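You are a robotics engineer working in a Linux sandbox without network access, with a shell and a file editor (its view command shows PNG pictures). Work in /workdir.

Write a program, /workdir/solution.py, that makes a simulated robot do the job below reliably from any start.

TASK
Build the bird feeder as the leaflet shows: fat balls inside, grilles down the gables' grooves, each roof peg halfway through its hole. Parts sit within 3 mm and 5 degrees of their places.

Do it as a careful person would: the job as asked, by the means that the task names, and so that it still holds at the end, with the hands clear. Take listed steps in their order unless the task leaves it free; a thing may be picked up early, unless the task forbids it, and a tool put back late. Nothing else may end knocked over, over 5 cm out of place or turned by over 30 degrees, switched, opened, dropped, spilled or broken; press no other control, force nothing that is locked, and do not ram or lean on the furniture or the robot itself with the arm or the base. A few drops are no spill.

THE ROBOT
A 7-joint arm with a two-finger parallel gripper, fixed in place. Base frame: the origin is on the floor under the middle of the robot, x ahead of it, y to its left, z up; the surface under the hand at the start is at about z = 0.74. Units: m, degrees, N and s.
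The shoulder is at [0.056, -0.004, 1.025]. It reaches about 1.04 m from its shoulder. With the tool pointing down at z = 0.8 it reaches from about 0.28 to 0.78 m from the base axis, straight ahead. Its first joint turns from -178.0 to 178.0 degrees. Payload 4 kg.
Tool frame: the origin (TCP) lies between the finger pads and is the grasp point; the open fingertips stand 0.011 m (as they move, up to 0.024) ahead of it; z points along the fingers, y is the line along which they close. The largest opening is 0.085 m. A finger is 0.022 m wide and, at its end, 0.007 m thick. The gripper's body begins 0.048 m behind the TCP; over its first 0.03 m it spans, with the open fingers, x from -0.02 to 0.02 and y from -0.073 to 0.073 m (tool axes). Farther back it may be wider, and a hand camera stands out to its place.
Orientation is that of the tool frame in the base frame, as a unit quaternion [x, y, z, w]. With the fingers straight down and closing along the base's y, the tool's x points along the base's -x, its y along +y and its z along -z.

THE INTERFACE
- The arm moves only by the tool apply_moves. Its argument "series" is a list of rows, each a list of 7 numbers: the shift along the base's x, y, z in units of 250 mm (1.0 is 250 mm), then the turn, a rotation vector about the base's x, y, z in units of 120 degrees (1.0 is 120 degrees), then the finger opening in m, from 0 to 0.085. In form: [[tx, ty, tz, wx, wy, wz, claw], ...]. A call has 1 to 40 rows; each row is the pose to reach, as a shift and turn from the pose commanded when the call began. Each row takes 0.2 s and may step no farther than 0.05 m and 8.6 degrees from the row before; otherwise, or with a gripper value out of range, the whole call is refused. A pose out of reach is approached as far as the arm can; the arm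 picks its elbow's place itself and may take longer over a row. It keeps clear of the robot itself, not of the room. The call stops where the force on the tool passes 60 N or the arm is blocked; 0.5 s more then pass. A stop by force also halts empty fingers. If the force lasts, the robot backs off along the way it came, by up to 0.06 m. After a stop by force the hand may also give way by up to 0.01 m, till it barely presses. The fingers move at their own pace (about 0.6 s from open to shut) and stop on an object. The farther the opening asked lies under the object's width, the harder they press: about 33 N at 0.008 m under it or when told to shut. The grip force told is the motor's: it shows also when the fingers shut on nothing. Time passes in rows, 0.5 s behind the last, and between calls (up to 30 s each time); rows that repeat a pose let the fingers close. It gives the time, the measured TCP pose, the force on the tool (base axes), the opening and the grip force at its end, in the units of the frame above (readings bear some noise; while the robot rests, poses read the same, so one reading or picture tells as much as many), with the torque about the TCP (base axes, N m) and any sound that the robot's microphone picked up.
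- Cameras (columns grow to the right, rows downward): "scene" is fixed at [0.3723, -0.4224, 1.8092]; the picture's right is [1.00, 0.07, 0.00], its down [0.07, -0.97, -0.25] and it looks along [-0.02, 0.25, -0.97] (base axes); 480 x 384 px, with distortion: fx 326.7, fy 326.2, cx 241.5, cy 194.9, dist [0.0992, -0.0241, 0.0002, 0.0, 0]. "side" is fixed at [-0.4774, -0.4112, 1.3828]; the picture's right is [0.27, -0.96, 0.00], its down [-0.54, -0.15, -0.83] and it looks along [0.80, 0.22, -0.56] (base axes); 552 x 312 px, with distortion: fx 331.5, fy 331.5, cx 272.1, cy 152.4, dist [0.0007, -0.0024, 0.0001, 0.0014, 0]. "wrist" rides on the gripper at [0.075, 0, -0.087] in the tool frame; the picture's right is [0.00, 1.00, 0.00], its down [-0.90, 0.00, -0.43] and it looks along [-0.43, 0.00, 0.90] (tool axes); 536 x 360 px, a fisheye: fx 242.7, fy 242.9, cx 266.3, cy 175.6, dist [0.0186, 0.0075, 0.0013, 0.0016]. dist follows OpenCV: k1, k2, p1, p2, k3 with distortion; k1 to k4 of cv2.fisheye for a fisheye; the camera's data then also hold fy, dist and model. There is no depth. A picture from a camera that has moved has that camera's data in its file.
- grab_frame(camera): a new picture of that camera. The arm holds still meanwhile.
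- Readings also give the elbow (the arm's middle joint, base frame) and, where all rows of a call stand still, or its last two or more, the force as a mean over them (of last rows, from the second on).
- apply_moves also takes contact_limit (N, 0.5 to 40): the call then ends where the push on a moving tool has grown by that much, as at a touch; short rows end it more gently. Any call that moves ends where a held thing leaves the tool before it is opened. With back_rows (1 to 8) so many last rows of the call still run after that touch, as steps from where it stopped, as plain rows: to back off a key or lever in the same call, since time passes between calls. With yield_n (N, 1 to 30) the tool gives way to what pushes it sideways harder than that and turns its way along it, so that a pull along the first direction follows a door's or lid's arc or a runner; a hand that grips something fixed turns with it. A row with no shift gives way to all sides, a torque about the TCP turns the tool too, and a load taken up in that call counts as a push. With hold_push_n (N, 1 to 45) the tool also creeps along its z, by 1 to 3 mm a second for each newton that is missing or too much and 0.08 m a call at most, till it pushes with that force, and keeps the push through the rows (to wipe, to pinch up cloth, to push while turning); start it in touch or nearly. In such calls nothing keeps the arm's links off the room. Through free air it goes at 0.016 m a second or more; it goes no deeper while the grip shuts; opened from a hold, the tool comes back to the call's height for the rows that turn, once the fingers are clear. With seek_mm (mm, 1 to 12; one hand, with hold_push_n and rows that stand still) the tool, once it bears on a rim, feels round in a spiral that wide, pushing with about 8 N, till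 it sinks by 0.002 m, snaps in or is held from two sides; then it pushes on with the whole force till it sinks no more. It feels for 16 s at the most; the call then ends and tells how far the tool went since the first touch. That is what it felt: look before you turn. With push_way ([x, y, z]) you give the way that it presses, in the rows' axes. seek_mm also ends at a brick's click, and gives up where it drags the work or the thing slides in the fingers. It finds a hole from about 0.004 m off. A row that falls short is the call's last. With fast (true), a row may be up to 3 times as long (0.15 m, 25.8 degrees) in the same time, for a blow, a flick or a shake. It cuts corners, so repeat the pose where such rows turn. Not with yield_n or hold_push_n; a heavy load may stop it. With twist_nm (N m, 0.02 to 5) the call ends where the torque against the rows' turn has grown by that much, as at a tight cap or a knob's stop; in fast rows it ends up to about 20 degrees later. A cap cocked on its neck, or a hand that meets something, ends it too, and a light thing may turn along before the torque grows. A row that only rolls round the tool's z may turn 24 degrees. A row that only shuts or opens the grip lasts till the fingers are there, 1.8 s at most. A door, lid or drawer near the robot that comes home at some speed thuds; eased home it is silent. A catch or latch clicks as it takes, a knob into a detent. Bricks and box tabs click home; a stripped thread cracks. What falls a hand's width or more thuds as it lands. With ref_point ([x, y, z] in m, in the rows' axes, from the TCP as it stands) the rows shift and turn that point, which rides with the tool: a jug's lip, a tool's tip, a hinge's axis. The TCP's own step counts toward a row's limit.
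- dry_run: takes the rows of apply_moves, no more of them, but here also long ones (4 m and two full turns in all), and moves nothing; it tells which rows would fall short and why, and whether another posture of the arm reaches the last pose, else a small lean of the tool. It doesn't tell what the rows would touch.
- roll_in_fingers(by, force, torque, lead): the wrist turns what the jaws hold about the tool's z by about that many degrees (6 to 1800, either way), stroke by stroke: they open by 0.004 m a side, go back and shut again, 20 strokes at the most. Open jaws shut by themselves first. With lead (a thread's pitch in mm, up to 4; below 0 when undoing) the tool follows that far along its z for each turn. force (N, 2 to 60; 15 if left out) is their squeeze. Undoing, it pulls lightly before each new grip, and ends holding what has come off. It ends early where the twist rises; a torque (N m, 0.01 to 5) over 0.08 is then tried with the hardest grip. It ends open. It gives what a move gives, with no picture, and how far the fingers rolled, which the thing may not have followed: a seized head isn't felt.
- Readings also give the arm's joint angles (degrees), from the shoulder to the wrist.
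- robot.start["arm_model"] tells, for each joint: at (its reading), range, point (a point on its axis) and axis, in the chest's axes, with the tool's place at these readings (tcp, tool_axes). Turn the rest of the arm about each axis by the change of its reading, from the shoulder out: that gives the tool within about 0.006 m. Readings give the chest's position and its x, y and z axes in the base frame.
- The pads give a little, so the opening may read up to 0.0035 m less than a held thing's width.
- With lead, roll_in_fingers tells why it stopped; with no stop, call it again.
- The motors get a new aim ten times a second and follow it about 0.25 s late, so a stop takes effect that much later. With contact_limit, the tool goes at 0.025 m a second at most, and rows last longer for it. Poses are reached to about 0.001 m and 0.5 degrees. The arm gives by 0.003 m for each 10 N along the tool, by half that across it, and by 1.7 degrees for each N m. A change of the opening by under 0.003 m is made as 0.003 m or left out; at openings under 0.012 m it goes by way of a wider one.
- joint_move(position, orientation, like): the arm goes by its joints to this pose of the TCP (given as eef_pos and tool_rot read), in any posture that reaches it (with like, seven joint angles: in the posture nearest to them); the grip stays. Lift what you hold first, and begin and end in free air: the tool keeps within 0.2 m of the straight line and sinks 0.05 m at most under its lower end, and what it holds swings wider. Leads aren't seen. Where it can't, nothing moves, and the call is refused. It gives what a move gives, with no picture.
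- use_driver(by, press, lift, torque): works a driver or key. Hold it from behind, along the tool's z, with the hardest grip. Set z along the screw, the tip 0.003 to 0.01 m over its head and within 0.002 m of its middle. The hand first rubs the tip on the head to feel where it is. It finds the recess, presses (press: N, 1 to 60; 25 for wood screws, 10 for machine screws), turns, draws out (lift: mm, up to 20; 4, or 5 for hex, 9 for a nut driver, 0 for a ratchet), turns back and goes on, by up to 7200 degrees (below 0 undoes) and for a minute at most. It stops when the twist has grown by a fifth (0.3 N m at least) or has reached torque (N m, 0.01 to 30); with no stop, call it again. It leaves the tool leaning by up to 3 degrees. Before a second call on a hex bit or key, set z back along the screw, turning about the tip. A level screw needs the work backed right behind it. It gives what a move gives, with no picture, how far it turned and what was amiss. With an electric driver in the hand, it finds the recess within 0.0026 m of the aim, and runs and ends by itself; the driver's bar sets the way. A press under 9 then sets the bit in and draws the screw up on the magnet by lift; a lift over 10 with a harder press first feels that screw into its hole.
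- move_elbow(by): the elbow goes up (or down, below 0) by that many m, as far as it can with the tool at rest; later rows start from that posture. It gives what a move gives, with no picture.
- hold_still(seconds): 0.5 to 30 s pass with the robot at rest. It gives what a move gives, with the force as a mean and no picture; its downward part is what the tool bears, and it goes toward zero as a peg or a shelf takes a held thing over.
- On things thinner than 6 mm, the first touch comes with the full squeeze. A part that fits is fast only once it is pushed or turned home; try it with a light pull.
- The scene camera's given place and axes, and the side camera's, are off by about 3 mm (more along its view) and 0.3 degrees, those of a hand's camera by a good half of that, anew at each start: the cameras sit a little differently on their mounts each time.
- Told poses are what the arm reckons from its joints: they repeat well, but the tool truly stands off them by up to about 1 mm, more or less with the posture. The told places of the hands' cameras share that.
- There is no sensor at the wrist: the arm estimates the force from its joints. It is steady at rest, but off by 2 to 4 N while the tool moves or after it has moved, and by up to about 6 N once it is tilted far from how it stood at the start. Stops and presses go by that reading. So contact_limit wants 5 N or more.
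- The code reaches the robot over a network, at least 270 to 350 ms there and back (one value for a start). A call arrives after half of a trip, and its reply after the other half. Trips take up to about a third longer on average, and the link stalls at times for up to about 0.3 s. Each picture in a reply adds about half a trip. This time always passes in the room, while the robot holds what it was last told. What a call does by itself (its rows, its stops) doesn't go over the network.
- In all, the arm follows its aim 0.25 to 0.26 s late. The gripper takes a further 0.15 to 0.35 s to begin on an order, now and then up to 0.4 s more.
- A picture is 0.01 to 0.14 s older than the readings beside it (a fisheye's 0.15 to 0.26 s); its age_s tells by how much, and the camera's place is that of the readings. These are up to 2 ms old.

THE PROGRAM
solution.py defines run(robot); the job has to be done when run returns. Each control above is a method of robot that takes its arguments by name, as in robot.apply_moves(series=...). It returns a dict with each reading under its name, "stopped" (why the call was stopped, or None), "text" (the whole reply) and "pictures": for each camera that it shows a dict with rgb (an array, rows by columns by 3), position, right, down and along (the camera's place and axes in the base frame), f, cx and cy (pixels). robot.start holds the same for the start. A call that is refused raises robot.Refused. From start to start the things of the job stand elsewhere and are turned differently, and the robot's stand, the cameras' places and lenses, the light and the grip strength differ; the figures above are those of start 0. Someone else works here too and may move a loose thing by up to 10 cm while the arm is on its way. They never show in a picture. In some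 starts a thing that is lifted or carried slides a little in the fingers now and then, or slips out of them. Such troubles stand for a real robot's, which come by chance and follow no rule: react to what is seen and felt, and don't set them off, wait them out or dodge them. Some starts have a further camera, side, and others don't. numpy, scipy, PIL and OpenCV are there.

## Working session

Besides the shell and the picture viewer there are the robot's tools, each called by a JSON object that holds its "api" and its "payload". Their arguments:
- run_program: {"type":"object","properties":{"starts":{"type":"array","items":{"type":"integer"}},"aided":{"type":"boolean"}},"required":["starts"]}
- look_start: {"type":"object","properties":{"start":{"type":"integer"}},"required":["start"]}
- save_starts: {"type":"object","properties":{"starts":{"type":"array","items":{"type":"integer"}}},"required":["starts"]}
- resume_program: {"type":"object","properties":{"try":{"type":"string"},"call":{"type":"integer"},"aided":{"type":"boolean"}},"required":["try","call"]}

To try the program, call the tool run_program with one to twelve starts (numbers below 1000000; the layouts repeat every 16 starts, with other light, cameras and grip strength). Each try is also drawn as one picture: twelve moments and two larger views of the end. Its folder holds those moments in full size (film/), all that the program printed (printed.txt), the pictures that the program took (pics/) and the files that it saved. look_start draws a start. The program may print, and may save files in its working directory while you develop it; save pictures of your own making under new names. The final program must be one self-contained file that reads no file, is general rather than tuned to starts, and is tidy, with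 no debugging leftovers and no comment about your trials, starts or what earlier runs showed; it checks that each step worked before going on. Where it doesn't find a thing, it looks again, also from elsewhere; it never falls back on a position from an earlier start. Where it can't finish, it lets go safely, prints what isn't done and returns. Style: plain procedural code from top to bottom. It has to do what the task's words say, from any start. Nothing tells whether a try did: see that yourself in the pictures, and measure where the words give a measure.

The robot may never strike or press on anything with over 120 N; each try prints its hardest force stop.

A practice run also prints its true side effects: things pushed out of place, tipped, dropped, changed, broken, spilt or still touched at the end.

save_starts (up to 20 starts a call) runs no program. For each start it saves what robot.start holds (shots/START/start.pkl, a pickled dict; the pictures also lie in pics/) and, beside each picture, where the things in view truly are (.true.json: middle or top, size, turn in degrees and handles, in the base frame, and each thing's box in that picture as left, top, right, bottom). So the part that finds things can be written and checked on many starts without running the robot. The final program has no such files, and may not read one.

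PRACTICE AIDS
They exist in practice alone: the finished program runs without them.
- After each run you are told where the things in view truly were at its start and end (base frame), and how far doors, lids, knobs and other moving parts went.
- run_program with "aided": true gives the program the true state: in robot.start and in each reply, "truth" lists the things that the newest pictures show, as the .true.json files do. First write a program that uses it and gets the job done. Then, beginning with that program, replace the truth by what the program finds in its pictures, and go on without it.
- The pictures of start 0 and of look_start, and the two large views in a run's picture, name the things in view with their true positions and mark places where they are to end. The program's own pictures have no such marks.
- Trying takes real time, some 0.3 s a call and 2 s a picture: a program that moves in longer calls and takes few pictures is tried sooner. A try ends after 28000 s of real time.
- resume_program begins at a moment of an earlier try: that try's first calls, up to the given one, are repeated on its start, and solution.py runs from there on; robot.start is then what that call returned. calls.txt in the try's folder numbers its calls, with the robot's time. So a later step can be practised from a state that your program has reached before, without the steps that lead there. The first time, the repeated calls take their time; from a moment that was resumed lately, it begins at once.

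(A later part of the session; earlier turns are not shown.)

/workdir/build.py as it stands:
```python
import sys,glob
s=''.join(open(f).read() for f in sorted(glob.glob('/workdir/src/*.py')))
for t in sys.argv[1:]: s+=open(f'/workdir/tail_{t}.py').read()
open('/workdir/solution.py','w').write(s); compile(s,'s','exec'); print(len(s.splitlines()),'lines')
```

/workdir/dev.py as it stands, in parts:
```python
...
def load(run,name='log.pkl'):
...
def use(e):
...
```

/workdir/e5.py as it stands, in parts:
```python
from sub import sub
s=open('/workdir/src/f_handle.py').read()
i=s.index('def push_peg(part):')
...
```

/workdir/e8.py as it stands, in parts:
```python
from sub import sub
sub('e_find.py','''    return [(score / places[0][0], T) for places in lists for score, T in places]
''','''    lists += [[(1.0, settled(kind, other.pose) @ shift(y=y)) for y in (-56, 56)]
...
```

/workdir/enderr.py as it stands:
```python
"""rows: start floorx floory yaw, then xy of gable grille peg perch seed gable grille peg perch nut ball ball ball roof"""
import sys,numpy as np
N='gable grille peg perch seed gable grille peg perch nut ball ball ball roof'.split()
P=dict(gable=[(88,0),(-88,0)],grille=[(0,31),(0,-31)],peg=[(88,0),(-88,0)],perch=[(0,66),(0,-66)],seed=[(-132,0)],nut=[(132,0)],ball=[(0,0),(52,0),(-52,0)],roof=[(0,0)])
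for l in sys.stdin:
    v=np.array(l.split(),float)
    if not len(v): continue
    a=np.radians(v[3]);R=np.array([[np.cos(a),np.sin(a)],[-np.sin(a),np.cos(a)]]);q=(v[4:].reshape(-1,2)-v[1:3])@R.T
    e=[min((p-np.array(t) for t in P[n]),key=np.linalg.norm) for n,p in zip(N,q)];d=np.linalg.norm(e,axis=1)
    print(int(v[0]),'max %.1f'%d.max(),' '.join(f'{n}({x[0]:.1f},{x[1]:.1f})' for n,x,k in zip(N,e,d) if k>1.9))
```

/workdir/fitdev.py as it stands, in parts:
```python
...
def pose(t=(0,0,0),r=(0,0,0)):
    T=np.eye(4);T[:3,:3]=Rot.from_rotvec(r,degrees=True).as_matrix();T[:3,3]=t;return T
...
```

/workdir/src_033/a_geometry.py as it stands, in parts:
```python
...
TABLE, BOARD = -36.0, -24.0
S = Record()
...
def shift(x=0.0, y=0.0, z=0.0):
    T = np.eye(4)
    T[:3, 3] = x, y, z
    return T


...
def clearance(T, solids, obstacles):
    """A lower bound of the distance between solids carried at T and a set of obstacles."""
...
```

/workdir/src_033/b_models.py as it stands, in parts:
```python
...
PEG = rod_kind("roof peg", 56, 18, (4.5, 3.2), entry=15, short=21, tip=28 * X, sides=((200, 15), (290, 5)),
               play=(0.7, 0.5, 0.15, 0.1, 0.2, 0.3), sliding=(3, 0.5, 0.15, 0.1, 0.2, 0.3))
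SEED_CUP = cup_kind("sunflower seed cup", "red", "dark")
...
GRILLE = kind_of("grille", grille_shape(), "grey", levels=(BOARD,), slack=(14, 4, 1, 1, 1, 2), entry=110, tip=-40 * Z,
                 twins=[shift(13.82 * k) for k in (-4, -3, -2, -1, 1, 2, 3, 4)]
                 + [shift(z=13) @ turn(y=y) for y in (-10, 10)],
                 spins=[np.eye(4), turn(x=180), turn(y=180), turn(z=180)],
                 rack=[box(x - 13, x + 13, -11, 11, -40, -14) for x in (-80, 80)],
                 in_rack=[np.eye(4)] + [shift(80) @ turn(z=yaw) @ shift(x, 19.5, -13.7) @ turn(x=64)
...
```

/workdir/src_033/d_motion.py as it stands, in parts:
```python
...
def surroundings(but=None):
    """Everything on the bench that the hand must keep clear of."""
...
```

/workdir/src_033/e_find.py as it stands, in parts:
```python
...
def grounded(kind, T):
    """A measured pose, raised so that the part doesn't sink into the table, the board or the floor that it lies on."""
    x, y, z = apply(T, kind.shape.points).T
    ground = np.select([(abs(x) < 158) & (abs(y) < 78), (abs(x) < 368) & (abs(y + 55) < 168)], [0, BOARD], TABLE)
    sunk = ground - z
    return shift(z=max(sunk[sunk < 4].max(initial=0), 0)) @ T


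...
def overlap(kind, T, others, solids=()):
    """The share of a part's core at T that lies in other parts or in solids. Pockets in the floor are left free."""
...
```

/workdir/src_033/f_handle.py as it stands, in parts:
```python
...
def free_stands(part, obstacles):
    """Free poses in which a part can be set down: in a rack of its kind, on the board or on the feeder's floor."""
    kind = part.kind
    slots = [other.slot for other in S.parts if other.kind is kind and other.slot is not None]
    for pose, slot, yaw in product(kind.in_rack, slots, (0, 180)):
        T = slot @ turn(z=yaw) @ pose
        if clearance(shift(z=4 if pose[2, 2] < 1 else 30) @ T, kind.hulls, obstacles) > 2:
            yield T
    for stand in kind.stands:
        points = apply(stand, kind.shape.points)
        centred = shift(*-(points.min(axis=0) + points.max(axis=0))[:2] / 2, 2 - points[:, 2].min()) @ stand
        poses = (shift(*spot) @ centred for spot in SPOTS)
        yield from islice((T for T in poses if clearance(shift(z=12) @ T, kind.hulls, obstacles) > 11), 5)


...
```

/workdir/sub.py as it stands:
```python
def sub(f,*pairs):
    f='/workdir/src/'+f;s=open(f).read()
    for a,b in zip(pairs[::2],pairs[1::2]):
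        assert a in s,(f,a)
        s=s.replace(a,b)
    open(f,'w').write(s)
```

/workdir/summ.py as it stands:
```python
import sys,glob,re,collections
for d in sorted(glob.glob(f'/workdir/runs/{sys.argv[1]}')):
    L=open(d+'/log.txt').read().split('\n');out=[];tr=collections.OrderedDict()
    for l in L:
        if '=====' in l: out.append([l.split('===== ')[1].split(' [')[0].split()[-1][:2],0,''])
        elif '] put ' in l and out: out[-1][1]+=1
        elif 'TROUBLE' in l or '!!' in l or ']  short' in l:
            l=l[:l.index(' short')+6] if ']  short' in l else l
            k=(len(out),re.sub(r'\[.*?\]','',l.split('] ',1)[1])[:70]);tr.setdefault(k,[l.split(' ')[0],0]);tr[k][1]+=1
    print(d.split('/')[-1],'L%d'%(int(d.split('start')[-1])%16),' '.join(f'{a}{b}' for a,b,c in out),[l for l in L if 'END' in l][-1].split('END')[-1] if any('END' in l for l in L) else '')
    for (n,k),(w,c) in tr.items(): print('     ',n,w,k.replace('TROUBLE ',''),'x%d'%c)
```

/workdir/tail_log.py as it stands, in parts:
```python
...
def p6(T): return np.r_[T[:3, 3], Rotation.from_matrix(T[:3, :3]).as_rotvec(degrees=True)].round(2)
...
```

View /workdir/v/o.png

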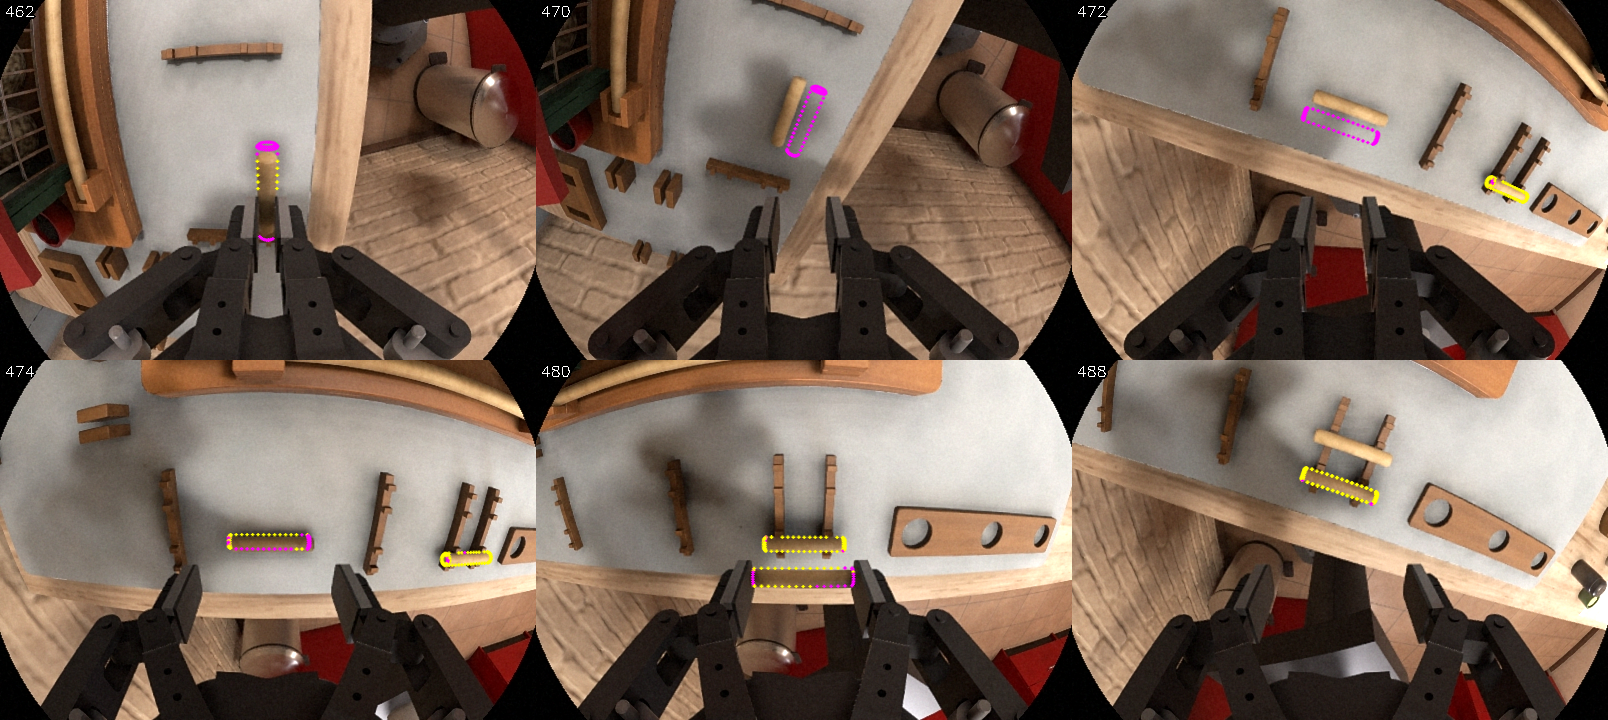

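```bash
cd /workdir && cat > e9.py <<'EOF'
from sub import sub
sub('f_handle.py','''    slots = [other.slot for other in S.parts if other.kind is kind and other.slot is not None]
''','''    slots = [other.slot for other in S.parts if other.kind is kind and other.slot is not None]
    others = [other for other in S.parts if other is not part and other.pose is not None]
''','''        if clearance(shift(z=4 if pose[2, 2] < 1 else 30) @ T, kind.hulls, obstacles) > 2:
''','''        above = shift(z=4 if pose[2, 2] < 1 else 30) @ T
        if clearance(above, kind.hulls, obstacles) > 2 and overlap(kind, T, others) < 0.2:
''')
sub('e_find.py','''    return shift(z=max(sunk[sunk < 4].max(initial=0), 0)) @ T
''','''    return shift(z=max(sunk[sunk < 4].max(initial=0), min(ground.min(), BOARD) - z.min())) @ T
''')
EOF
PYTHONPATH=. python e9.py && cat > t_x.py <<'EOF'
from dev import *
import dev
L=load('033_start2008');e=[e for e in L if e['call']==472][0];use(e)
p=[p for p in S.parts if p.kind is PEG][0];print([p6(q.pose)[:3] for q in S.parts if q.kind is PEG])
p.pose=grounded(PEG,shift(-90.26,-177.26,-28.98));print(p6(p.pose))
print([p6(T)[:3].round().tolist() for T in free_stands(p,surroundings(p))])
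print(p6(grounded(GRILLE,shift(-272,-92,16.5))),p6(grounded(SEED_CUP,shift(-82,-252,-21))),p6(grounded(SEED_CUP,shift(-132,0,5))))
EOF
python t_x.py; ./lg.sh 033_start2011 | awk '/===== grille \[0. -31/{p=1} /===== roof/{p=0} p' | head -30; grep "site" runs/033_start2011/log.txt | awk -F'[][/]' '$2>=280 && $2<=345'
```

```text
[array([ -90., -190.,  -17.]), array([  78.68, -185.16,  -10.2 ])]
[ -90.26 -177.26  -19.      0.      0.      0.  ]
[[78.0, -140.0, -9.0], [78.0, -140.0, -9.0], [-90.0, -190.0, -17.0], [-90.0, -135.0, -17.0], [-225.0, -190.0, -17.0], [-225.0, -135.0, -17.0], [-270.0, -190.0, -17.0]]
[-272.   -92.    16.5    0.     0.     0. ] [ -82. -252.  -21.    0.    0.    0.] [-132.    0.    5.    0.    0.    0.]
[377/95] ===== grille [0. -31. 40.] call 377 real 1195 cpu 85 clock 726.7
[381/97] located grille [-274.71 -92.77 14.42 0.01 0.  -0.2] 0.52 0.48 
[381/97] plan 1.8 [359.8 -0.  0.01] 20
[388/98]  !! stopped in row 9: the held thing left the tool; the commanded pose is now the measured one heard: thud [0.5, -1.4, 0.0]
[388/98]  short [-107.88 -87.33 -66.3  0.01 0.28 -0.09] [-36.51 -2.6 252.6] [359.84 0.04 0.07] [13.8, 21.1, -38.9, 102.3, 14.8, 61.5, 32.1] [-144.4 -8
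[388/98] TROUBLE stopped in row 9: the held thing left the tool; the commanded pose is now the measured one
[397/100]  elbow [11.7, 11.5, -28.5] [11.7, 11.5, -28.5] [-0.13 -0.33 0. 0.24 -0.08 -0.01] clock: 773.3 eef_pos: [0.3481, 0.2066, 0.996] tool_rot: [0.
[402/103] located grille [-173.55 -106.62 15.35 0.01 0.  -0.28] 0.6 0.54 
[402/103] plan 1.8 [359.72 -0.  0.01] 20
[411/105]  swing 0.25 0000000000000000288999999988410000000000
[411/105]  swung [0.35 0. 0.23 -0. 0.25 0.] 
[413/106] grip [-0. -0.03 -0. -0.06 -0. 0.14] 0.4 [-0. -0.03 -0. -0.06 -0. 0.14] 0 
[415/107] grip [-0. -0.04 0. -0.08 -0. 0.14] 0.36 [-0. -0.04 0. -0.08 -0. 0.14] 0 
[424/108]  swing 0.5 0000000000000000268999999999999999985100
[427/108] put 0 1.01 [-0.31 0.05 0.84] [0.09 0.37 0.19] [-0.2, -0.2, -0.3] False False
[434/110] located grille [-2.49 -33.96 38.88 0.08 -0.04 -0.19] 0.59 0.66 
[434/110] FITTED grille 1.6 0.2 
[434/110]  splay 0.8 ['', '']
[288/77] site [0.2 0.47 0.09 0. -0.01 0.18] 0.68 304
[303/82] site [-1.84 0.4 -0.12 -0.01 0.01 -0.09] 0.61 125
[330/83] site [-0.85 -0.18 -0.02 -0. -0. 0.09] 0.58 141
[344/86] site [-0.6 0.51 0.12 -0.01 -0. -0.18] 0.63 224
```

```bash
cd /workdir && python build.py log && cat > endparse.md <<'EOF'
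enderr.py rows: start floorx floory yaw, xy of gable grille peg perch seed gable grille peg perch nut ball ball ball roof
EOF
```

```text
1816 lines
```

{"api": "run_program", "payload": {"starts": [2016,2017,2018,2019,2020,2021,2022,2023,2024,2025,2026,2031]}}

```text
start 2016: the program ran to its end; ended at 1114 s after 576 calls; force stops 0; side effects: none; picture: runs/034_start2016/film.png
truly, at the start (base frame, m): green gable middle [0.651, -0.12, 0.832], turned -135.0 degrees; wire grille middle [0.565, -0.072, 0.792], turned -135.0 degrees; short roof peg middle [0.242, -0.246, 0.767], turned -135.0 degrees; long perch middle [0.357, -0.131, 0.767], turned -135.0 degrees; sunflower seed cup middle [0.675, -0.055, 0.767], turned -81.0 degrees; green gable middle [0.601, -0.17, 0.832], turned 45.0 degrees; wire grille middle [0.526, -0.033, 0.792], turned -135.0 degrees; short roof peg middle [0.21, -0.214, 0.767], turned -135.0 degrees; long perch middle [0.325, -0.099, 0.767], turned -135.0 degrees; peanut cup middle [0.4, 0.03, 0.767], turned 1.0 degrees; fat ball middle [0.152, -0.279, 0.781], turned -135.0 degrees; fat ball middle [0.063, -0.31, 0.776], turned 135.0 degrees; fat ball middle [-0.01, -0.402, 0.776], turned 77.0 degrees; red feeder roof middle [0.194, -0.477, 0.78], turned -45.0 degrees
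truly, at the end (base frame, m): green gable middle [0.334, -0.352, 0.838], turned -135.0 degrees; wire grille middle [0.419, -0.311, 0.816], turned -135.0 degrees; short roof peg middle [0.459, -0.227, 0.9], turned -135.0 degrees; long perch middle [0.442, -0.337, 0.793], turned -135.0 degrees; sunflower seed cup middle [0.49, -0.197, 0.781], turned 40.0 degrees; green gable middle [0.458, -0.227, 0.838], turned 45.0 degrees; wire grille middle [0.375, -0.267, 0.816], turned 45.0 degrees; short roof peg middle [0.334, -0.353, 0.9], turned -135.0 degrees; long perch middle [0.35, -0.243, 0.793], turned -135.0 degrees; peanut cup middle [0.303, -0.383, 0.781], turned -97.0 degrees; fat ball middle [0.396, -0.29, 0.797], turned -75.0 degrees; fat ball middle [0.433, -0.253, 0.797], turned -151.0 degrees; fat ball middle [0.359, -0.327, 0.797], turned -43.0 degrees; red feeder roof middle [0.397, -0.29, 0.884], turned -135.0 degrees; joinery board middle [0.357, -0.251, 0.759], turned -135.0 degrees; feeder floor middle [0.396, -0.29, 0.776], turned -135.0 degrees
The feeder is built.

start 2017: the program ran to its end; ended at 1098 s after 557 calls; force stops 0; side effects: none; picture: runs/034_start2017/film.png
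truly, at the start (base frame, m): green gable middle [0.651, -0.12, 0.832], turned -135.0 degrees; wire grille middle [0.565, -0.072, 0.792], turned -135.0 degrees; short roof peg middle [0.242, -0.246, 0.767], turned -135.0 degrees; long perch middle [0.357, -0.131, 0.767], turned -135.0 degrees; sunflower seed cup middle [0.52, 0.087, 0.767], turned 69.0 degrees; green gable middle [0.601, -0.17, 0.832], turned 45.0 degrees; wire grille middle [0.526, -0.033, 0.792], turned -135.0 degrees; short roof peg middle [0.21, -0.214, 0.767], turned -135.0 degrees; long perch middle [0.325, -0.099, 0.767], turned -135.0 degrees; peanut cup middle [0.455, 0.049, 0.767], turned 136.0 degrees; fat ball middle [0.152, -0.279, 0.781], turned -135.0 degrees; fat ball middle [0.095, -0.336, 0.781], turned -135.0 degrees; fat ball middle [0.0, -0.41, 0.776], turned -168.0 degrees; red feeder roof middle [0.194, -0.477, 0.78], turned -45.0 degrees
truly, at the end (base frame, m): green gable middle [0.335, -0.352, 0.839], turned -135.0 degrees; wire grille middle [0.419, -0.311, 0.816], turned -135.0 degrees; short roof peg middle [0.458, -0.227, 0.9], turned -135.0 degrees; long perch middle [0.443, -0.337, 0.793], turned -135.0 degrees; sunflower seed cup middle [0.49, -0.197, 0.781], turned 142.0 degrees; green gable middle [0.458, -0.227, 0.838], turned 45.0 degrees; wire grille middle [0.375, -0.267, 0.816], turned -135.0 degrees; short roof peg middle [0.334, -0.352, 0.9], turned -135.0 degrees; long perch middle [0.35, -0.243, 0.793], turned -135.0 degrees; peanut cup middle [0.303, -0.383, 0.781], turned 124.0 degrees; fat ball middle [0.396, -0.29, 0.797], turned -90.0 degrees; fat ball middle [0.433, -0.253, 0.797], turned -15.0 degrees; fat ball middle [0.359, -0.327, 0.797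], turned 43.0 degrees; red feeder roof middle [0.397, -0.289, 0.884], turned 45.0 degrees; joinery board middle [0.357, -0.251, 0.759], turned -135.0 degrees; feeder floor middle [0.396, -0.29, 0.776], turned -135.0 degrees
The feeder is built.

start 2018: the program ran to its end; ended at 1073 s after 518 calls; force stops 0; side effects: none; picture: runs/034_start2018/film.png
truly, at the start (base frame, m): green gable middle [0.595, 0.425, 0.832], turned -90.0 degrees; wire grille middle [0.5, 0.399, 0.792], turned -90.0 degrees; short roof peg middle [0.395, 0.047, 0.767], turned -90.0 degrees; long perch middle [0.395, 0.21, 0.767], turned -90.0 degrees; sunflower seed cup middle [0.294, 0.234, 0.761], turned -163.0 degrees; green gable middle [0.595, 0.355, 0.832], turned 90.0 degrees; wire grille middle [0.445, 0.399, 0.792], turned -90.0 degrees; short roof peg middle [0.35, 0.047, 0.767], turned -90.0 degrees; long perch middle [0.35, 0.21, 0.767], turned -90.0 degrees; peanut cup middle [0.366, 0.408, 0.767], turned 151.0 degrees; fat ball middle [0.355, -0.04, 0.781], turned -90.0 degrees; fat ball middle [0.355, -0.12, 0.781], turned -90.0 degrees; fat ball middle [0.36, -0.295, 0.764], turned 37.0 degrees; red feeder roof middle [0.539, -0.174, 0.78], turned 167.0 degrees; feeder floor middle [0.535, 0.125, 0.776], turned -90.0 degrees; joinery board middle [0.48, 0.125, 0.759], turned -90.0 degrees
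truly, at the end (base frame, m): green gable middle [0.535, 0.037, 0.839], turned -90.0 degrees; wire grille middle [0.566, 0.126, 0.816], turned 90.0 degrees; short roof peg middle [0.535, 0.214, 0.9], turned -90.0 degrees; long perch middle [0.601, 0.124, 0.793], turned 90.0 degrees; sunflower seed cup middle [0.534, 0.256, 0.781], turned -92.0 degrees; green gable middle [0.535, 0.213, 0.838], turned 90.0 degrees; wire grille middle [0.504, 0.126, 0.816], turned -90.0 degrees; short roof peg middle [0.535, 0.037, 0.9], turned -90.0 degrees; long perch middle [0.469, 0.125, 0.793], turned -90.0 degrees; peanut cup middle [0.536, -0.007, 0.781], turned -168.0 degrees; fat ball middle [0.535, 0.125, 0.797], turned -30.0 degrees; fat ball middle [0.535, 0.177, 0.797], turned 58.0 degrees; fat ball middle [0.535, 0.073, 0.797], turned -113.0 degrees; red feeder roof middle [0.535, 0.126, 0.884], turned -90.0 degrees; joinery board middle [0.48, 0.125, 0.759], turned -90.0 degrees; feeder floor middle [0.535, 0.125, 0.776], turned -90.0 degrees
The feeder is built.

start 2019: the program ran to its end; ended at 1073 s after 530 calls; force stops 0; side effects: none; picture: runs/034_start2019/film.png
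truly, at the start (base frame, m): green gable middle [0.757, -0.014, 0.832], turned -135.0 degrees; wire grille middle [0.671, 0.035, 0.792], turned -135.0 degrees; short roof peg middle [0.348, -0.14, 0.767], turned -135.0 degrees; long perch middle [0.463, -0.025, 0.767], turned -135.0 degrees; sunflower seed cup middle [0.613, 0.118, 0.767], turned 169.0 degrees; green gable middle [0.707, -0.064, 0.832], turned 45.0 degrees; wire grille middle [0.632, 0.074, 0.792], turned -135.0 degrees; short roof peg middle [0.316, -0.108, 0.767], turned -135.0 degrees; long perch middle [0.431, 0.007, 0.767], turned -135.0 degrees; peanut cup middle [0.422, 0.072, 0.762], turned -63.0 degrees; fat ball middle [0.258, -0.173, 0.781], turned -135.0 degrees; fat ball middle [0.202, -0.23, 0.781], turned -135.0 degrees; fat ball middle [0.082, -0.355, 0.764], turned -54.0 degrees; red feeder roof middle [0.301, -0.371, 0.78], turned -45.0 degrees; feeder floor middle [0.502, -0.184, 0.776], turned -135.0 degrees; bird feeder leaflet middle [0.609, -0.424, 0.873], turned -134.0 degrees
truly, at the end (base frame, m): green gable middle [0.44, -0.246, 0.838], turned -135.0 degrees; wire grille middle [0.525, -0.205, 0.816], turned -135.0 degrees; short roof peg middle [0.565, -0.122, 0.9], turned -135.0 degrees; long perch middle [0.549, -0.231, 0.793], turned -135.0 degrees; sunflower seed cup middle [0.596, -0.091, 0.781], turned 86.0 degrees; green gable middle [0.565, -0.122, 0.838], turned 45.0 degrees; wire grille middle [0.482, -0.161, 0.816], turned 45.0 degrees; short roof peg middle [0.44, -0.246, 0.9], turned -135.0 degrees; long perch middle [0.456, -0.137, 0.793], turned 45.0 degrees; peanut cup middle [0.41, -0.277, 0.781], turned -133.0 degrees; fat ball middle [0.502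, -0.184, 0.797], turned -75.0 degrees; fat ball middle [0.539, -0.147, 0.797], turned -2.0 degrees; fat ball middle [0.465, -0.221, 0.797], turned -145.0 degrees; red feeder roof middle [0.502, -0.184, 0.884], turned 45.0 degrees; joinery board middle [0.463, -0.145, 0.759], turned -135.0 degrees; feeder floor middle [0.502, -0.184, 0.776], turned -135.0 degrees
The feeder is built.

start 2020: the program ran to its end; ended at 1141 s after 542 calls; force stops 0; side effects: none; picture: runs/034_start2020/film.png
truly, at the start (base frame, m): green gable middle [0.792, -0.12, 0.832], turned -135.0 degrees; wire grille middle [0.706, -0.072, 0.792], turned -135.0 degrees; short roof peg middle [0.383, -0.246, 0.767], turned -135.0 degrees; long perch middle [0.498, -0.131, 0.767], turned -135.0 degrees; sunflower seed cup middle [0.699, 0.095, 0.761], turned 47.0 degrees; green gable middle [0.742, -0.17, 0.832], turned 45.0 degrees; wire grille middle [0.668, -0.033, 0.792], turned -135.0 degrees; short roof peg middle [0.351, -0.214, 0.767], turned -135.0 degrees; long perch middle [0.467, -0.099, 0.767], turned -135.0 degrees; peanut cup middle [0.574, 0.017, 0.767], turned -21.0 degrees; fat ball middle [0.293, -0.279, 0.781], turned -135.0 degrees; fat ball middle [0.216, -0.3, 0.776], turned 124.0 degrees; fat ball middle [0.135, -0.482, 0.764], turned -107.0 degrees; red feeder roof middle [0.306, -0.48, 0.78], turned 42.0 degrees; joinery board middle [0.499, -0.251, 0.759], turned -135.0 degrees; feeder floor middle [0.538, -0.29, 0.776], turned -135.0 degrees
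truly, at the end (base frame, m): green gable middle [0.475, -0.352, 0.839], turned -135.0 degrees; wire grille middle [0.56, -0.311, 0.816], turned -135.0 degrees; short roof peg middle [0.6, -0.228, 0.9], turned 45.0 degrees; long perch middle [0.584, -0.337, 0.793], turned -135.0 degrees; sunflower seed cup middle [0.631, -0.197, 0.781], turned -168.0 degrees; green gable middle [0.6, -0.228, 0.838], turned 45.0 degrees; wire grille middle [0.517, -0.267, 0.816], turned 45.0 degrees; short roof peg middle [0.475, -0.352, 0.9], turned 45.0 degrees; long perch middle [0.49, -0.243, 0.793], turned -135.0 degrees; peanut cup middle [0.444, -0.384, 0.781], turned -45.0 degrees; fat ball middle [0.537, -0.29, 0.797], turned 165.0 degrees; fat ball middle [0.574, -0.253, 0.797], turned -163.0 degrees; fat ball middle [0.501, -0.327, 0.797], turned 148.0 degrees; red feeder roof middle [0.538, -0.29, 0.884], turned 45.0 degrees; joinery board middle [0.499, -0.251, 0.759], turned -135.0 degrees; feeder floor middle [0.538, -0.29, 0.776], turned -135.0 degrees
The feeder is built.

start 2021: the program ran to its end; ended at 1207 s after 595 calls; force stops 0; side effects: none; picture: runs/034_start2021/film.png
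truly, at the start (base frame, m): green gable middle [0.495, 0.375, 0.832], turned -90.0 degrees; wire grille middle [0.4, 0.349, 0.792], turned -90.0 degrees; short roof peg middle [0.295, -0.003, 0.767], turned -90.0 degrees; long perch middle [0.295, 0.16, 0.767], turned -90.0 degrees; sunflower seed cup middle [0.265, 0.455, 0.763], turned 133.0 degrees; green gable middle [0.495, 0.305, 0.832], turned 90.0 degrees; wire grille middle [0.345, 0.349, 0.792], turned -90.0 degrees; short roof peg middle [0.25, -0.003, 0.767], turned -90.0 degrees; long perch middle [0.25, 0.16, 0.767], turned -90.0 degrees; peanut cup middle [0.177, 0.298, 0.76], turned 102.0 degrees; fat ball middle [0.255, -0.09, 0.781], turned -90.0 degrees; fat ball middle [0.218, -0.283, 0.776], turned 29.0 degrees; fat ball middle [0.39, -0.319, 0.764], turned 8.0 degrees; red feeder roof middle [0.425, -0.2, 0.78], turned 0.0 degrees
truly, at the end (base frame, m): green gable middle [0.435, -0.012, 0.839], turned -90.0 degrees; wire grille middle [0.466, 0.077, 0.816], turned -90.0 degrees; short roof peg middle [0.435, 0.164, 0.9], turned -90.0 degrees; long perch middle [0.501, 0.076, 0.793], turned -90.0 degrees; sunflower seed cup middle [0.436, 0.207, 0.781], turned -67.0 degrees; green gable middle [0.435, 0.164, 0.838], turned 90.0 degrees; wire grille middle [0.404, 0.077, 0.816], turned 90.0 degrees; short roof peg middle [0.435, -0.012, 0.9], turned 90.0 degrees; long perch middle [0.369, 0.076, 0.793], turned -90.0 degrees; peanut cup middle [0.435, -0.056, 0.781], turned 145.0 degrees; fat ball middle [0.435, 0.075, 0.797], turned -31.0 degrees; fat ball middle [0.435, 0.023, 0.797], turned -121.0 degrees; fat ball middle [0.435, 0.127, 0.797], turned 173.0 degrees; red feeder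 roof middle [0.435, 0.076, 0.884], turned 90.0 degrees; joinery board middle [0.38, 0.075, 0.759], turned -90.0 degrees; feeder floor middle [0.435, 0.075, 0.776], turned -90.0 degrees
The feeder is built.

start 2022: the program ran to its end; ended at 1086 s after 522 calls; force stops 0; side effects: none; picture: runs/034_start2022/film.png
truly, at the start (base frame, m): green gable middle [0.686, -0.085, 0.832], turned -135.0 degrees; wire grille middle [0.6, -0.036, 0.792], turned -135.0 degrees; short roof peg middle [0.277, -0.211, 0.767], turned -135.0 degrees; long perch middle [0.392, -0.096, 0.767], turned -135.0 degrees; sunflower seed cup middle [0.715, 0.008, 0.761], turned -92.0 degrees; green gable middle [0.636, -0.134, 0.832], turned 45.0 degrees; wire grille middle [0.561, 0.003, 0.792], turned -135.0 degrees; short roof peg middle [0.245, -0.179, 0.767], turned -135.0 degrees; long perch middle [0.361, -0.064, 0.767], turned -135.0 degrees; peanut cup middle [0.499, 0.008, 0.767], turned -68.0 degrees; fat ball middle [0.187, -0.244, 0.781], turned -135.0 degrees; fat ball middle [0.131, -0.301, 0.781], turned -135.0 degrees; fat ball middle [-0.054, -0.399, 0.764], turned -164.0 degrees; red feeder roof middle [0.23, -0.442, 0.78], turned -45.0 degrees; joinery board middle [0.393, -0.216, 0.759], turned -135.0 degrees; feeder floor middle [0.431, -0.255, 0.776], turned -135.0 degrees
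truly, at the end (base frame, m): green gable middle [0.369, -0.316, 0.839], turned -135.0 degrees; wire grille middle [0.454, -0.275, 0.816], turned -135.0 degrees; short roof peg middle [0.493, -0.192, 0.9], turned -135.0 degrees; long perch middle [0.478, -0.301, 0.793], turned -135.0 degrees; sunflower seed cup middle [0.524, -0.161, 0.781], turned 74.0 degrees; green gable middle [0.493, -0.192, 0.838], turned 45.0 degrees; wire grille middle [0.41, -0.231, 0.816], turned 45.0 degrees; short roof peg middle [0.368, -0.317, 0.9], turned -135.0 degrees; long perch middle [0.384, -0.207, 0.793], turned 45.0 degrees; peanut cup middle [0.338, -0.347, 0.781], turned 77.0 degrees; fat ball middle [0.431, -0.255, 0.797], turned -76.0 degrees; fat ball middle [0.468, -0.218, 0.797], turned -1.0 degrees; fat ball middle [0.394, -0.291, 0.797], turned 57.0 degrees; red feeder roof middle [0.432, -0.254, 0.884], turned 45.0 degrees; joinery board middle [0.393, -0.216, 0.759], turned -135.0 degrees; feeder floor middle [0.431, -0.255, 0.776], turned -135.0 degrees
The feeder is built.

start 2023: the program ran to its end; ended at 1080 s after 510 calls; force stops 0; side effects: none; picture: runs/034_start2023/film.png
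truly, at the start (base frame, m): green gable middle [0.651, -0.191, 0.832], turned -135.0 degrees; wire grille middle [0.565, -0.142, 0.792], turned -135.0 degrees; short roof peg middle [0.242, -0.317, 0.767], turned -135.0 degrees; long perch middle [0.357, -0.202, 0.767], turned -135.0 degrees; sunflower seed cup middle [0.453, 0.002, 0.767], turned -42.0 degrees; green gable middle [0.601, -0.24, 0.832], turned 45.0 degrees; wire grille middle [0.526, -0.103, 0.792], turned -135.0 degrees; short roof peg middle [0.21, -0.285, 0.767], turned -135.0 degrees; long perch middle [0.325, -0.17, 0.767], turned -135.0 degrees; peanut cup middle [0.267, -0.15, 0.761], turned 173.0 degrees; fat ball middle [-0.047, -0.483, 0.764], turned 113.0 degrees; fat ball middle [0.095, -0.407, 0.781], turned -135.0 degrees; fat ball middle [0.039, -0.463, 0.781], turned -135.0 degrees; red feeder roof middle [0.194, -0.548, 0.78], turned -45.0 degrees; feeder floor middle [0.396, -0.361, 0.776], turned -135.0 degrees; joinery board middle [0.357, -0.322, 0.759], turned -135.0 degrees
truly, at the end (base frame, m): green gable middle [0.334, -0.423, 0.839], turned -135.0 degrees; wire grille middle [0.419, -0.382, 0.816], turned 45.0 degrees; short roof peg middle [0.459, -0.298, 0.9], turned -135.0 degrees; long perch middle [0.443, -0.408, 0.793], turned 45.0 degrees; sunflower seed cup middle [0.489, -0.267, 0.781], turned 77.0 degrees; green gable middle [0.459, -0.298, 0.838], turned 45.0 degrees; wire grille middle [0.375, -0.338, 0.816], turned 45.0 degrees; short roof peg middle [0.334, -0.423, 0.9], turned -135.0 degrees; long perch middle [0.349, -0.314, 0.793], turned -135.0 degrees; peanut cup middle [0.304, -0.454, 0.781], turned 99.0 degrees; fat ball middle [0.359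, -0.397, 0.797], turned 8.0 degrees; fat ball middle [0.396, -0.361, 0.797], turned -75.0 degrees; fat ball middle [0.433, -0.324, 0.797], turned -151.0 degrees; red feeder roof middle [0.396, -0.36, 0.884], turned 45.0 degrees; joinery board middle [0.357, -0.322, 0.759], turned -135.0 degrees; feeder floor middle [0.396, -0.361, 0.776], turned -135.0 degrees
The feeder is built.

start 2024: the program ran to its end; ended at 1426 s after 684 calls; force stops 0; side effects: none; picture: runs/034_start2024/film.png
truly, at the start (base frame, m): green gable middle [0.827, -0.085, 0.832], turned -135.0 degrees; wire grille middle [0.742, -0.036, 0.792], turned -135.0 degrees; short roof peg middle [0.419, -0.211, 0.767], turned -135.0 degrees; long perch middle [0.534, -0.096, 0.767], turned -135.0 degrees; sunflower seed cup middle [0.865, -0.01, 0.763], turned 136.0 degrees; green gable middle [0.778, -0.135, 0.832], turned 45.0 degrees; wire grille middle [0.703, 0.003, 0.792], turned -135.0 degrees; short roof peg middle [0.387, -0.179, 0.767], turned -135.0 degrees; long perch middle [0.502, -0.064, 0.767], turned -135.0 degrees; peanut cup middle [0.512, 0.024, 0.761], turned 27.0 degrees; fat ball middle [0.329, -0.244, 0.781], turned -135.0 degrees; fat ball middle [0.272, -0.301, 0.781], turned -135.0 degrees; fat ball middle [0.199, -0.397, 0.776], turned 41.0 degrees; red feeder roof middle [0.371, -0.442, 0.78], turned -45.0 degrees; joinery board middle [0.534, -0.216, 0.759], turned -135.0 degrees; feeder floor middle [0.573, -0.255, 0.776], turned -135.0 degrees
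truly, at the end (base frame, m): green gable middle [0.51, -0.317, 0.838], turned -135.0 degrees; wire grille middle [0.595, -0.275, 0.816], turned 45.0 degrees; short roof peg middle [0.635, -0.192, 0.9], turned -135.0 degrees; long perch middle [0.62, -0.302, 0.793], turned -135.0 degrees; sunflower seed cup middle [0.666, -0.161, 0.781], turned -163.0 degrees; green gable middle [0.635, -0.192, 0.839], turned 45.0 degrees; wire grille middle [0.551, -0.231, 0.816], turned 45.0 degrees; short roof peg middle [0.509, -0.318, 0.9], turned -135.0 degrees; long perch middle [0.526, -0.208, 0.793], turned -135.0 degrees; peanut cup middle [0.479, -0.347, 0.781], turned -48.0 degrees; fat ball middle [0.573, -0.255, 0.797], turned -60.0 degrees; fat ball middle [0.609, -0.218, 0.797], turned -1.0 degrees; fat ball middle [0.536, -0.291, 0.797], turned 11.0 degrees; red feeder roof middle [0.572, -0.254, 0.884], turned 45.0 degrees; joinery board middle [0.534, -0.216, 0.759], turned -135.0 degrees; feeder floor middle [0.573, -0.255, 0.776], turned -135.0 degrees
The feeder is built.

start 2025: the program ran to its end; ended at 1102 s after 551 calls; force stops 0; side effects: none; picture: runs/034_start2025/film.png
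truly, at the start (base frame, m): green gable middle [0.595, 0.375, 0.832], turned -90.0 degrees; wire grille middle [0.5, 0.349, 0.792], turned -90.0 degrees; short roof peg middle [0.395, -0.003, 0.767], turned -90.0 degrees; long perch middle [0.395, 0.16, 0.767], turned -90.0 degrees; sunflower seed cup middle [0.301, 0.441, 0.763], turned -91.0 degrees; green gable middle [0.595, 0.305, 0.832], turned 90.0 degrees; wire grille middle [0.445, 0.349, 0.792], turned -90.0 degrees; short roof peg middle [0.35, -0.003, 0.767], turned -90.0 degrees; long perch middle [0.35, 0.16, 0.767], turned -90.0 degrees; peanut cup middle [0.296, 0.123, 0.761], turned 171.0 degrees; fat ball middle [0.355, -0.09, 0.781], turned -90.0 degrees; fat ball middle [0.31, -0.159, 0.776], turned 101.0 degrees; fat ball middle [0.302, -0.333, 0.764], turned 123.0 degrees; red feeder roof middle [0.482, -0.237, 0.78], turned -5.0 degrees; joinery board middle [0.48, 0.075, 0.759], turned -90.0 degrees; feeder floor middle [0.535, 0.075, 0.776], turned -90.0 degrees
truly, at the end (base frame, m): green gable middle [0.534, -0.013, 0.838], turned -90.0 degrees; wire grille middle [0.565, 0.076, 0.816], turned -90.0 degrees; short roof peg middle [0.534, 0.164, 0.9], turned -90.0 degrees; long perch middle [0.6, 0.075, 0.793], turned -90.0 degrees; sunflower seed cup middle [0.535, 0.207, 0.781], turned 52.0 degrees; green gable middle [0.534, 0.164, 0.839], turned 90.0 degrees; wire grille middle [0.503, 0.076, 0.816], turned -90.0 degrees; short roof peg middle [0.534, -0.013, 0.9], turned -90.0 degrees; long perch middle [0.468, 0.074, 0.793], turned -90.0 degrees; peanut cup middle [0.535, -0.056, 0.781], turned 100.0 degrees; fat ball middle [0.535, 0.075, 0.797], turned -149.0 degrees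; fat ball middle [0.535, 0.127, 0.797], turned 177.0 degrees; fat ball middle [0.535, 0.023, 0.797], turned 124.0 degrees; red feeder roof middle [0.534, 0.075, 0.884], turned 90.0 degrees; joinery board middle [0.48, 0.075, 0.759], turned -90.0 degrees; feeder floor middle [0.535, 0.075, 0.776], turned -90.0 degrees
The feeder is built.

start 2026: the program ran to its end; ended at 1072 s after 540 calls; force stops 0; side effects: none; picture: runs/034_start2026/film.png
truly, at the start (base frame, m): green gable middle [0.545, 0.375, 0.832], turned -90.0 degrees; wire grille middle [0.45, 0.349, 0.792], turned -90.0 degrees; short roof peg middle [0.345, -0.003, 0.767], turned -90.0 degrees; long perch middle [0.345, 0.16, 0.767], turned -90.0 degrees; sunflower seed cup middle [0.297, 0.429, 0.767], turned 94.0 degrees; green gable middle [0.545, 0.305, 0.832], turned 90.0 degrees; wire grille middle [0.395, 0.349, 0.792], turned -90.0 degrees; short roof peg middle [0.3, -0.003, 0.767], turned -90.0 degrees; long perch middle [0.3, 0.16, 0.767], turned -90.0 degrees; peanut cup middle [0.235, 0.155, 0.755], turned 166.0 degrees; fat ball middle [0.305, -0.09, 0.781], turned -90.0 degrees; fat ball middle [0.305, -0.17, 0.781], turned -90.0 degrees; fat ball middle [0.242, -0.375, 0.764], turned -104.0 degrees; red feeder roof middle [0.475, -0.2, 0.78], turned 0.0 degrees; small honey pot middle [0.505, -0.38, 0.766], turned -90.0 degrees; boiled egg middle [0.41, -0.38, 0.772], turned -90.0 degrees
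truly, at the end (base frame, m): green gable middle [0.485, -0.013, 0.838], turned -90.0 degrees; wire grille middle [0.517, 0.077, 0.816], turned -90.0 degrees; short roof peg middle [0.485, 0.163, 0.9], turned -90.0 degrees; long perch middle [0.551, 0.075, 0.793], turned 90.0 degrees; sunflower seed cup middle [0.485, 0.208, 0.781], turned 179.0 degrees; green gable middle [0.485, 0.163, 0.838], turned 90.0 degrees; wire grille middle [0.454, 0.076, 0.816], turned 90.0 degrees; short roof peg middle [0.485, -0.014, 0.9], turned -90.0 degrees; long perch middle [0.419, 0.075, 0.793], turned 90.0 degrees; peanut cup middle [0.486, -0.056, 0.781], turned 105.0 degrees; fat ball middle [0.485, 0.075, 0.797], turned -45.0 degrees; fat ball middle [0.485, 0.127, 0.797], turned 44.0 degrees; fat ball middle [0.485, 0.023, 0.797], turned 137.0 degrees; red feeder roof middle [0.485, 0.076, 0.884], turned 91.0 degrees; joinery board middle [0.43, 0.075, 0.759], turned -90.0 degrees; feeder floor middle [0.485, 0.075, 0.776], turned -90.0 degrees
The feeder is built.

start 2031: the program ran to its end; ended at 1168 s after 554 calls; force stops 0; side effects: none; picture: runs/034_start2031/film.png
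truly, at the start (base frame, m): green gable middle [0.686, -0.085, 0.832], turned -135.0 degrees; wire grille middle [0.6, -0.036, 0.792], turned -135.0 degrees; short roof peg middle [0.277, -0.211, 0.767], turned -135.0 degrees; long perch middle [0.392, -0.096, 0.767], turned -135.0 degrees; sunflower seed cup middle [0.704, -0.011, 0.767], turned -24.0 degrees; green gable middle [0.636, -0.134, 0.832], turned 45.0 degrees; wire grille middle [0.561, 0.003, 0.792], turned -135.0 degrees; short roof peg middle [0.245, -0.179, 0.767], turned -135.0 degrees; long perch middle [0.361, -0.064, 0.767], turned -135.0 degrees; peanut cup middle [0.742, -0.077, 0.767], turned -113.0 degrees; fat ball middle [0.187, -0.244, 0.781], turned -135.0 degrees; fat ball middle [0.131, -0.301, 0.781], turned -135.0 degrees; fat ball middle [0.035, -0.34, 0.776], turned 111.0 degrees; red feeder roof middle [0.23, -0.442, 0.78], turned -45.0 degrees; joinery board middle [0.393, -0.216, 0.759], turned -135.0 degrees; feeder floor middle [0.431, -0.255, 0.776], turned -135.0 degrees
truly, at the end (base frame, m): green gable middle [0.369, -0.316, 0.838], turned -135.0 degrees; wire grille middle [0.454, -0.275, 0.816], turned -135.0 degrees; short roof peg middle [0.493, -0.192, 0.9], turned 45.0 degrees; long perch middle [0.478, -0.301, 0.793], turned -135.0 degrees; sunflower seed cup middle [0.525, -0.162, 0.781], turned 84.0 degrees; green gable middle [0.493, -0.192, 0.838], turned 45.0 degrees; wire grille middle [0.41, -0.231, 0.816], turned -135.0 degrees; short roof peg middle [0.368, -0.317, 0.9], turned -135.0 degrees; long perch middle [0.384, -0.208, 0.793], turned -135.0 degrees; peanut cup middle [0.338, -0.347, 0.781], turned -78.0 degrees; fat ball middle [0.431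, -0.255, 0.797], turned -75.0 degrees; fat ball middle [0.468, -0.218, 0.797], turned -1.0 degrees; fat ball middle [0.394, -0.291, 0.797], turned 36.0 degrees; red feeder roof middle [0.43, -0.254, 0.884], turned 45.0 degrees; joinery board middle [0.393, -0.216, 0.759], turned -135.0 degrees; feeder floor middle [0.431, -0.255, 0.776], turned -135.0 degrees
The feeder is built.
```

```bash
cd /workdir && ls && ls src && cat final.py && cat lint.py && python summ.py '034*' 2>&1 | tail -80
```

```text
build.py
cam.py
cupcases.pkl
dev.py
drops.py
dsum.py
e1.py
e2.py
e3.py
e4.py
e5.py
e6.py
e7.py
e8.py
e9.py
enderr.py
endparse.md
fall_new.py
final.py
final_err.py
fitdev.py
grille_set.pkl
grille_set2.pkl
lg.sh
lint.py
m1.py
m2.py
m3.py
m4.py
m5.py
mkresume.py
moves.py
moves2.py
nogrip.py
pics
runs
shots
slides.py
solution.py
solution_029.py
src
src_023
src_026
src_028
src_030
src_033
start0
sub.py
summ.py
t1.py
t10.py
t2.py
t3.py
t4.py
t5.py
t6.py
t7.py
t8.py
t9.py
t_bench.py
t_bias.py
t_chamfer.py
t_col.py
t_cups.py
t_fall.py
t_fall2.py
t_fall3.py
t_fit.py
t_fit2.py
t_g.py
t_g3.py
t_g4.py
t_g5.py
t_grille.py
t_grille2.py
t_grips.py
t_gset.py
t_leaf.py
t_lean.py
t_lean2.py
t_mesh.py
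t_peg.py
t_peg2.py
t_rack.py
t_regrasp.py
t_route.py
t_search.py
t_sup.py
t_survey.py
t_survey2.py
t_time.py
t_v1.py
t_v2.py
t_v3.py
t_why.py
t_why2.py
t_why3.py
t_why4.py
t_x.py
t_zoom.py
tail_data.py
tail_dropdata.py
tail_droptest.py
tail_exp1.py
tail_exp2.py
tail_log.py
tail_over.py
tail_resume.py
tr.py
v
vs.py
x1.py
x2.py
x3.py
x4.py
x5.py
xlib.py
a_geometry.py
b_models.py
c_sight.py
d_motion.py
e_find.py
f_handle.py
g_run.py
import glob,re,ast
s=''.join(open(f).read() for f in sorted(glob.glob('/workdir/src/*.py')))
out=[l for l in s.split('\n') if not re.match(r'\s*(note\(|checkpoint\(|if .*: note\(|before = S.reply\["joint)',l)]
s='\n'.join(out)
s=re.sub(r'\n\n+(# -----)',r'\n\n\n\1',s)
assert 'note(' not in s and 'p6(' not in s and ' off(' not in s
compile(s,'s','exec');open('/workdir/solution.py','w').write(s);print(len(s.splitlines()),'lines')
for i,l in enumerate(s.split('\n')):
    if len(l)>120: print(i+1,l)
import ast,builtins,sys
src=open('/workdir/solution.py').read();t=ast.parse(src)
top={n.name for n in t.body if isinstance(n,(ast.FunctionDef,ast.ClassDef))}
for n in t.body:
    if isinstance(n,(ast.Import,ast.ImportFrom)): top|={(a.asname or a.name) for a in n.names}
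    elif isinstance(n,(ast.Assign,ast.AugAssign)): top|={m.id for m in ast.walk(n) if isinstance(m,ast.Name) and isinstance(m.ctx,ast.Store)}
loads={m.id for m in ast.walk(t) if isinstance(m,ast.Name) and isinstance(m.ctx,ast.Load)}
print('unused top',top-loads)
for f in t.body:
    if isinstance(f,ast.FunctionDef):
        st={m.id for m in ast.walk(f) if isinstance(m,ast.Name) and isinstance(m.ctx,ast.Store)}|{a.arg for m in ast.walk(f) if isinstance(m,ast.arguments) for a in m.args+m.kwonlyargs+[x for x in (m.vararg,m.kwarg) if x]}|{m.name for m in ast.walk(f) if isinstance(m,(ast.FunctionDef,ast.ExceptHandler)) and m is not f and m.name}
        ld={m.id for m in ast.walk(f) if isinstance(m,ast.Name) and isinstance(m.ctx,ast.Load)}
        if st-ld-{'_'}: print(f.name,'unused',st-ld-{'_'})
        if ld-st-top-set(dir(builtins)): print(f.name,'UNDEFINED',ld-st-top-set(dir(builtins)))
034_start2016 L0 ga3 ga8 ba1 ba1 ba1 pe1 pe1 cu1 cu1 gr1 gr1 ro1 pe1 pe1 pe0 pe0  real 1680 cpu 108 clock 1114.2
034_start2017 L1 ga6 ga1 ba1 ba1 ba1 pe1 pe1 cu1 cu1 gr1 gr1 ro1 pe1 pe1 pe0 pe0  real 1604 cpu 108 clock 1098.3
034_start2018 L2 ga1 ga3 ba1 ba1 ba1 pe1 pe1 cu1 cu1 gr1 gr1 ro1 pe1 pe1 pe0 pe0  real 1587 cpu 109 clock 1073.2
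034_start2019 L3 ga1 ga5 ba1 ba1 ba1 pe1 pe1 cu1 cu1 gr1 gr1 ro1 pe1 pe1 pe0 pe0  real 1565 cpu 108 clock 1072.4
034_start2020 L4 ga1 ga2 ba1 ba1 ba1 pe1 pe1 cu1 cu1 gr1 gr1 ro1 pe1 pe1 pe0 pe0  real 1594 cpu 116 clock 1140.4
034_start2021 L5 ga4 ga1 ba1 ba1 ba1 pe1 pe1 cu1 cu1 gr1 gr1 ro1 pe1 pe1 pe0 pe0  real 1686 cpu 127 clock 1206.6
      9 [305/79]  !! stopped in row 6: the held thing left the tool; the commanded pose x1
      9 [305/79]  short x1
      9 [305/79] stopped in row 6: the held thing left the tool; the commanded  x1
034_start2022 L6 ga1 ga1 ba1 ba1 ba1 pe1 pe1 cu1 cu1 gr1 gr1 ro1 pe1 pe1 pe0 pe0  real 1565 cpu 107 clock 1085.9
034_start2023 L7 ga1 ga1 ba1 ba1 ba1 pe1 pe1 cu1 cu1 gr1 gr1 ro1 pe1 pe1 pe0 pe0  real 1611 cpu 109 clock 1079.7
034_start2024 L8 ga1 ga6 ba1 ba1 ba1 pe1 pe1 cu1 cu1 gr1 gr8 ro1 pe1 pe1 pe0 pe0  real 1953 cpu 116 clock 1426.3
      11 [471/124] the grille doesn't go in x1
034_start2025 L9 ga1 ga6 ba1 ba1 ba1 pe1 pe1 cu1 cu1 gr1 gr1 ro1 pe1 pe1 pe0 pe0  real 1602 cpu 105 clock 1101.7
034_start2026 L10 ga1 ga1 ba1 ba1 ba1 pe1 pe1 cu2 cu1 gr1 gr1 ro2 pe1 pe1 pe0 pe0  real 1636 cpu 112 clock 1072.2
034_start2031 L15 ga1 ga1 ba1 ba1 ba1 pe1 pe1 cu1 cu1 gr1 gr1 ro1 pe1 pe1 pe0 pe0  real 1644 cpu 112 clock 1167.7
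```

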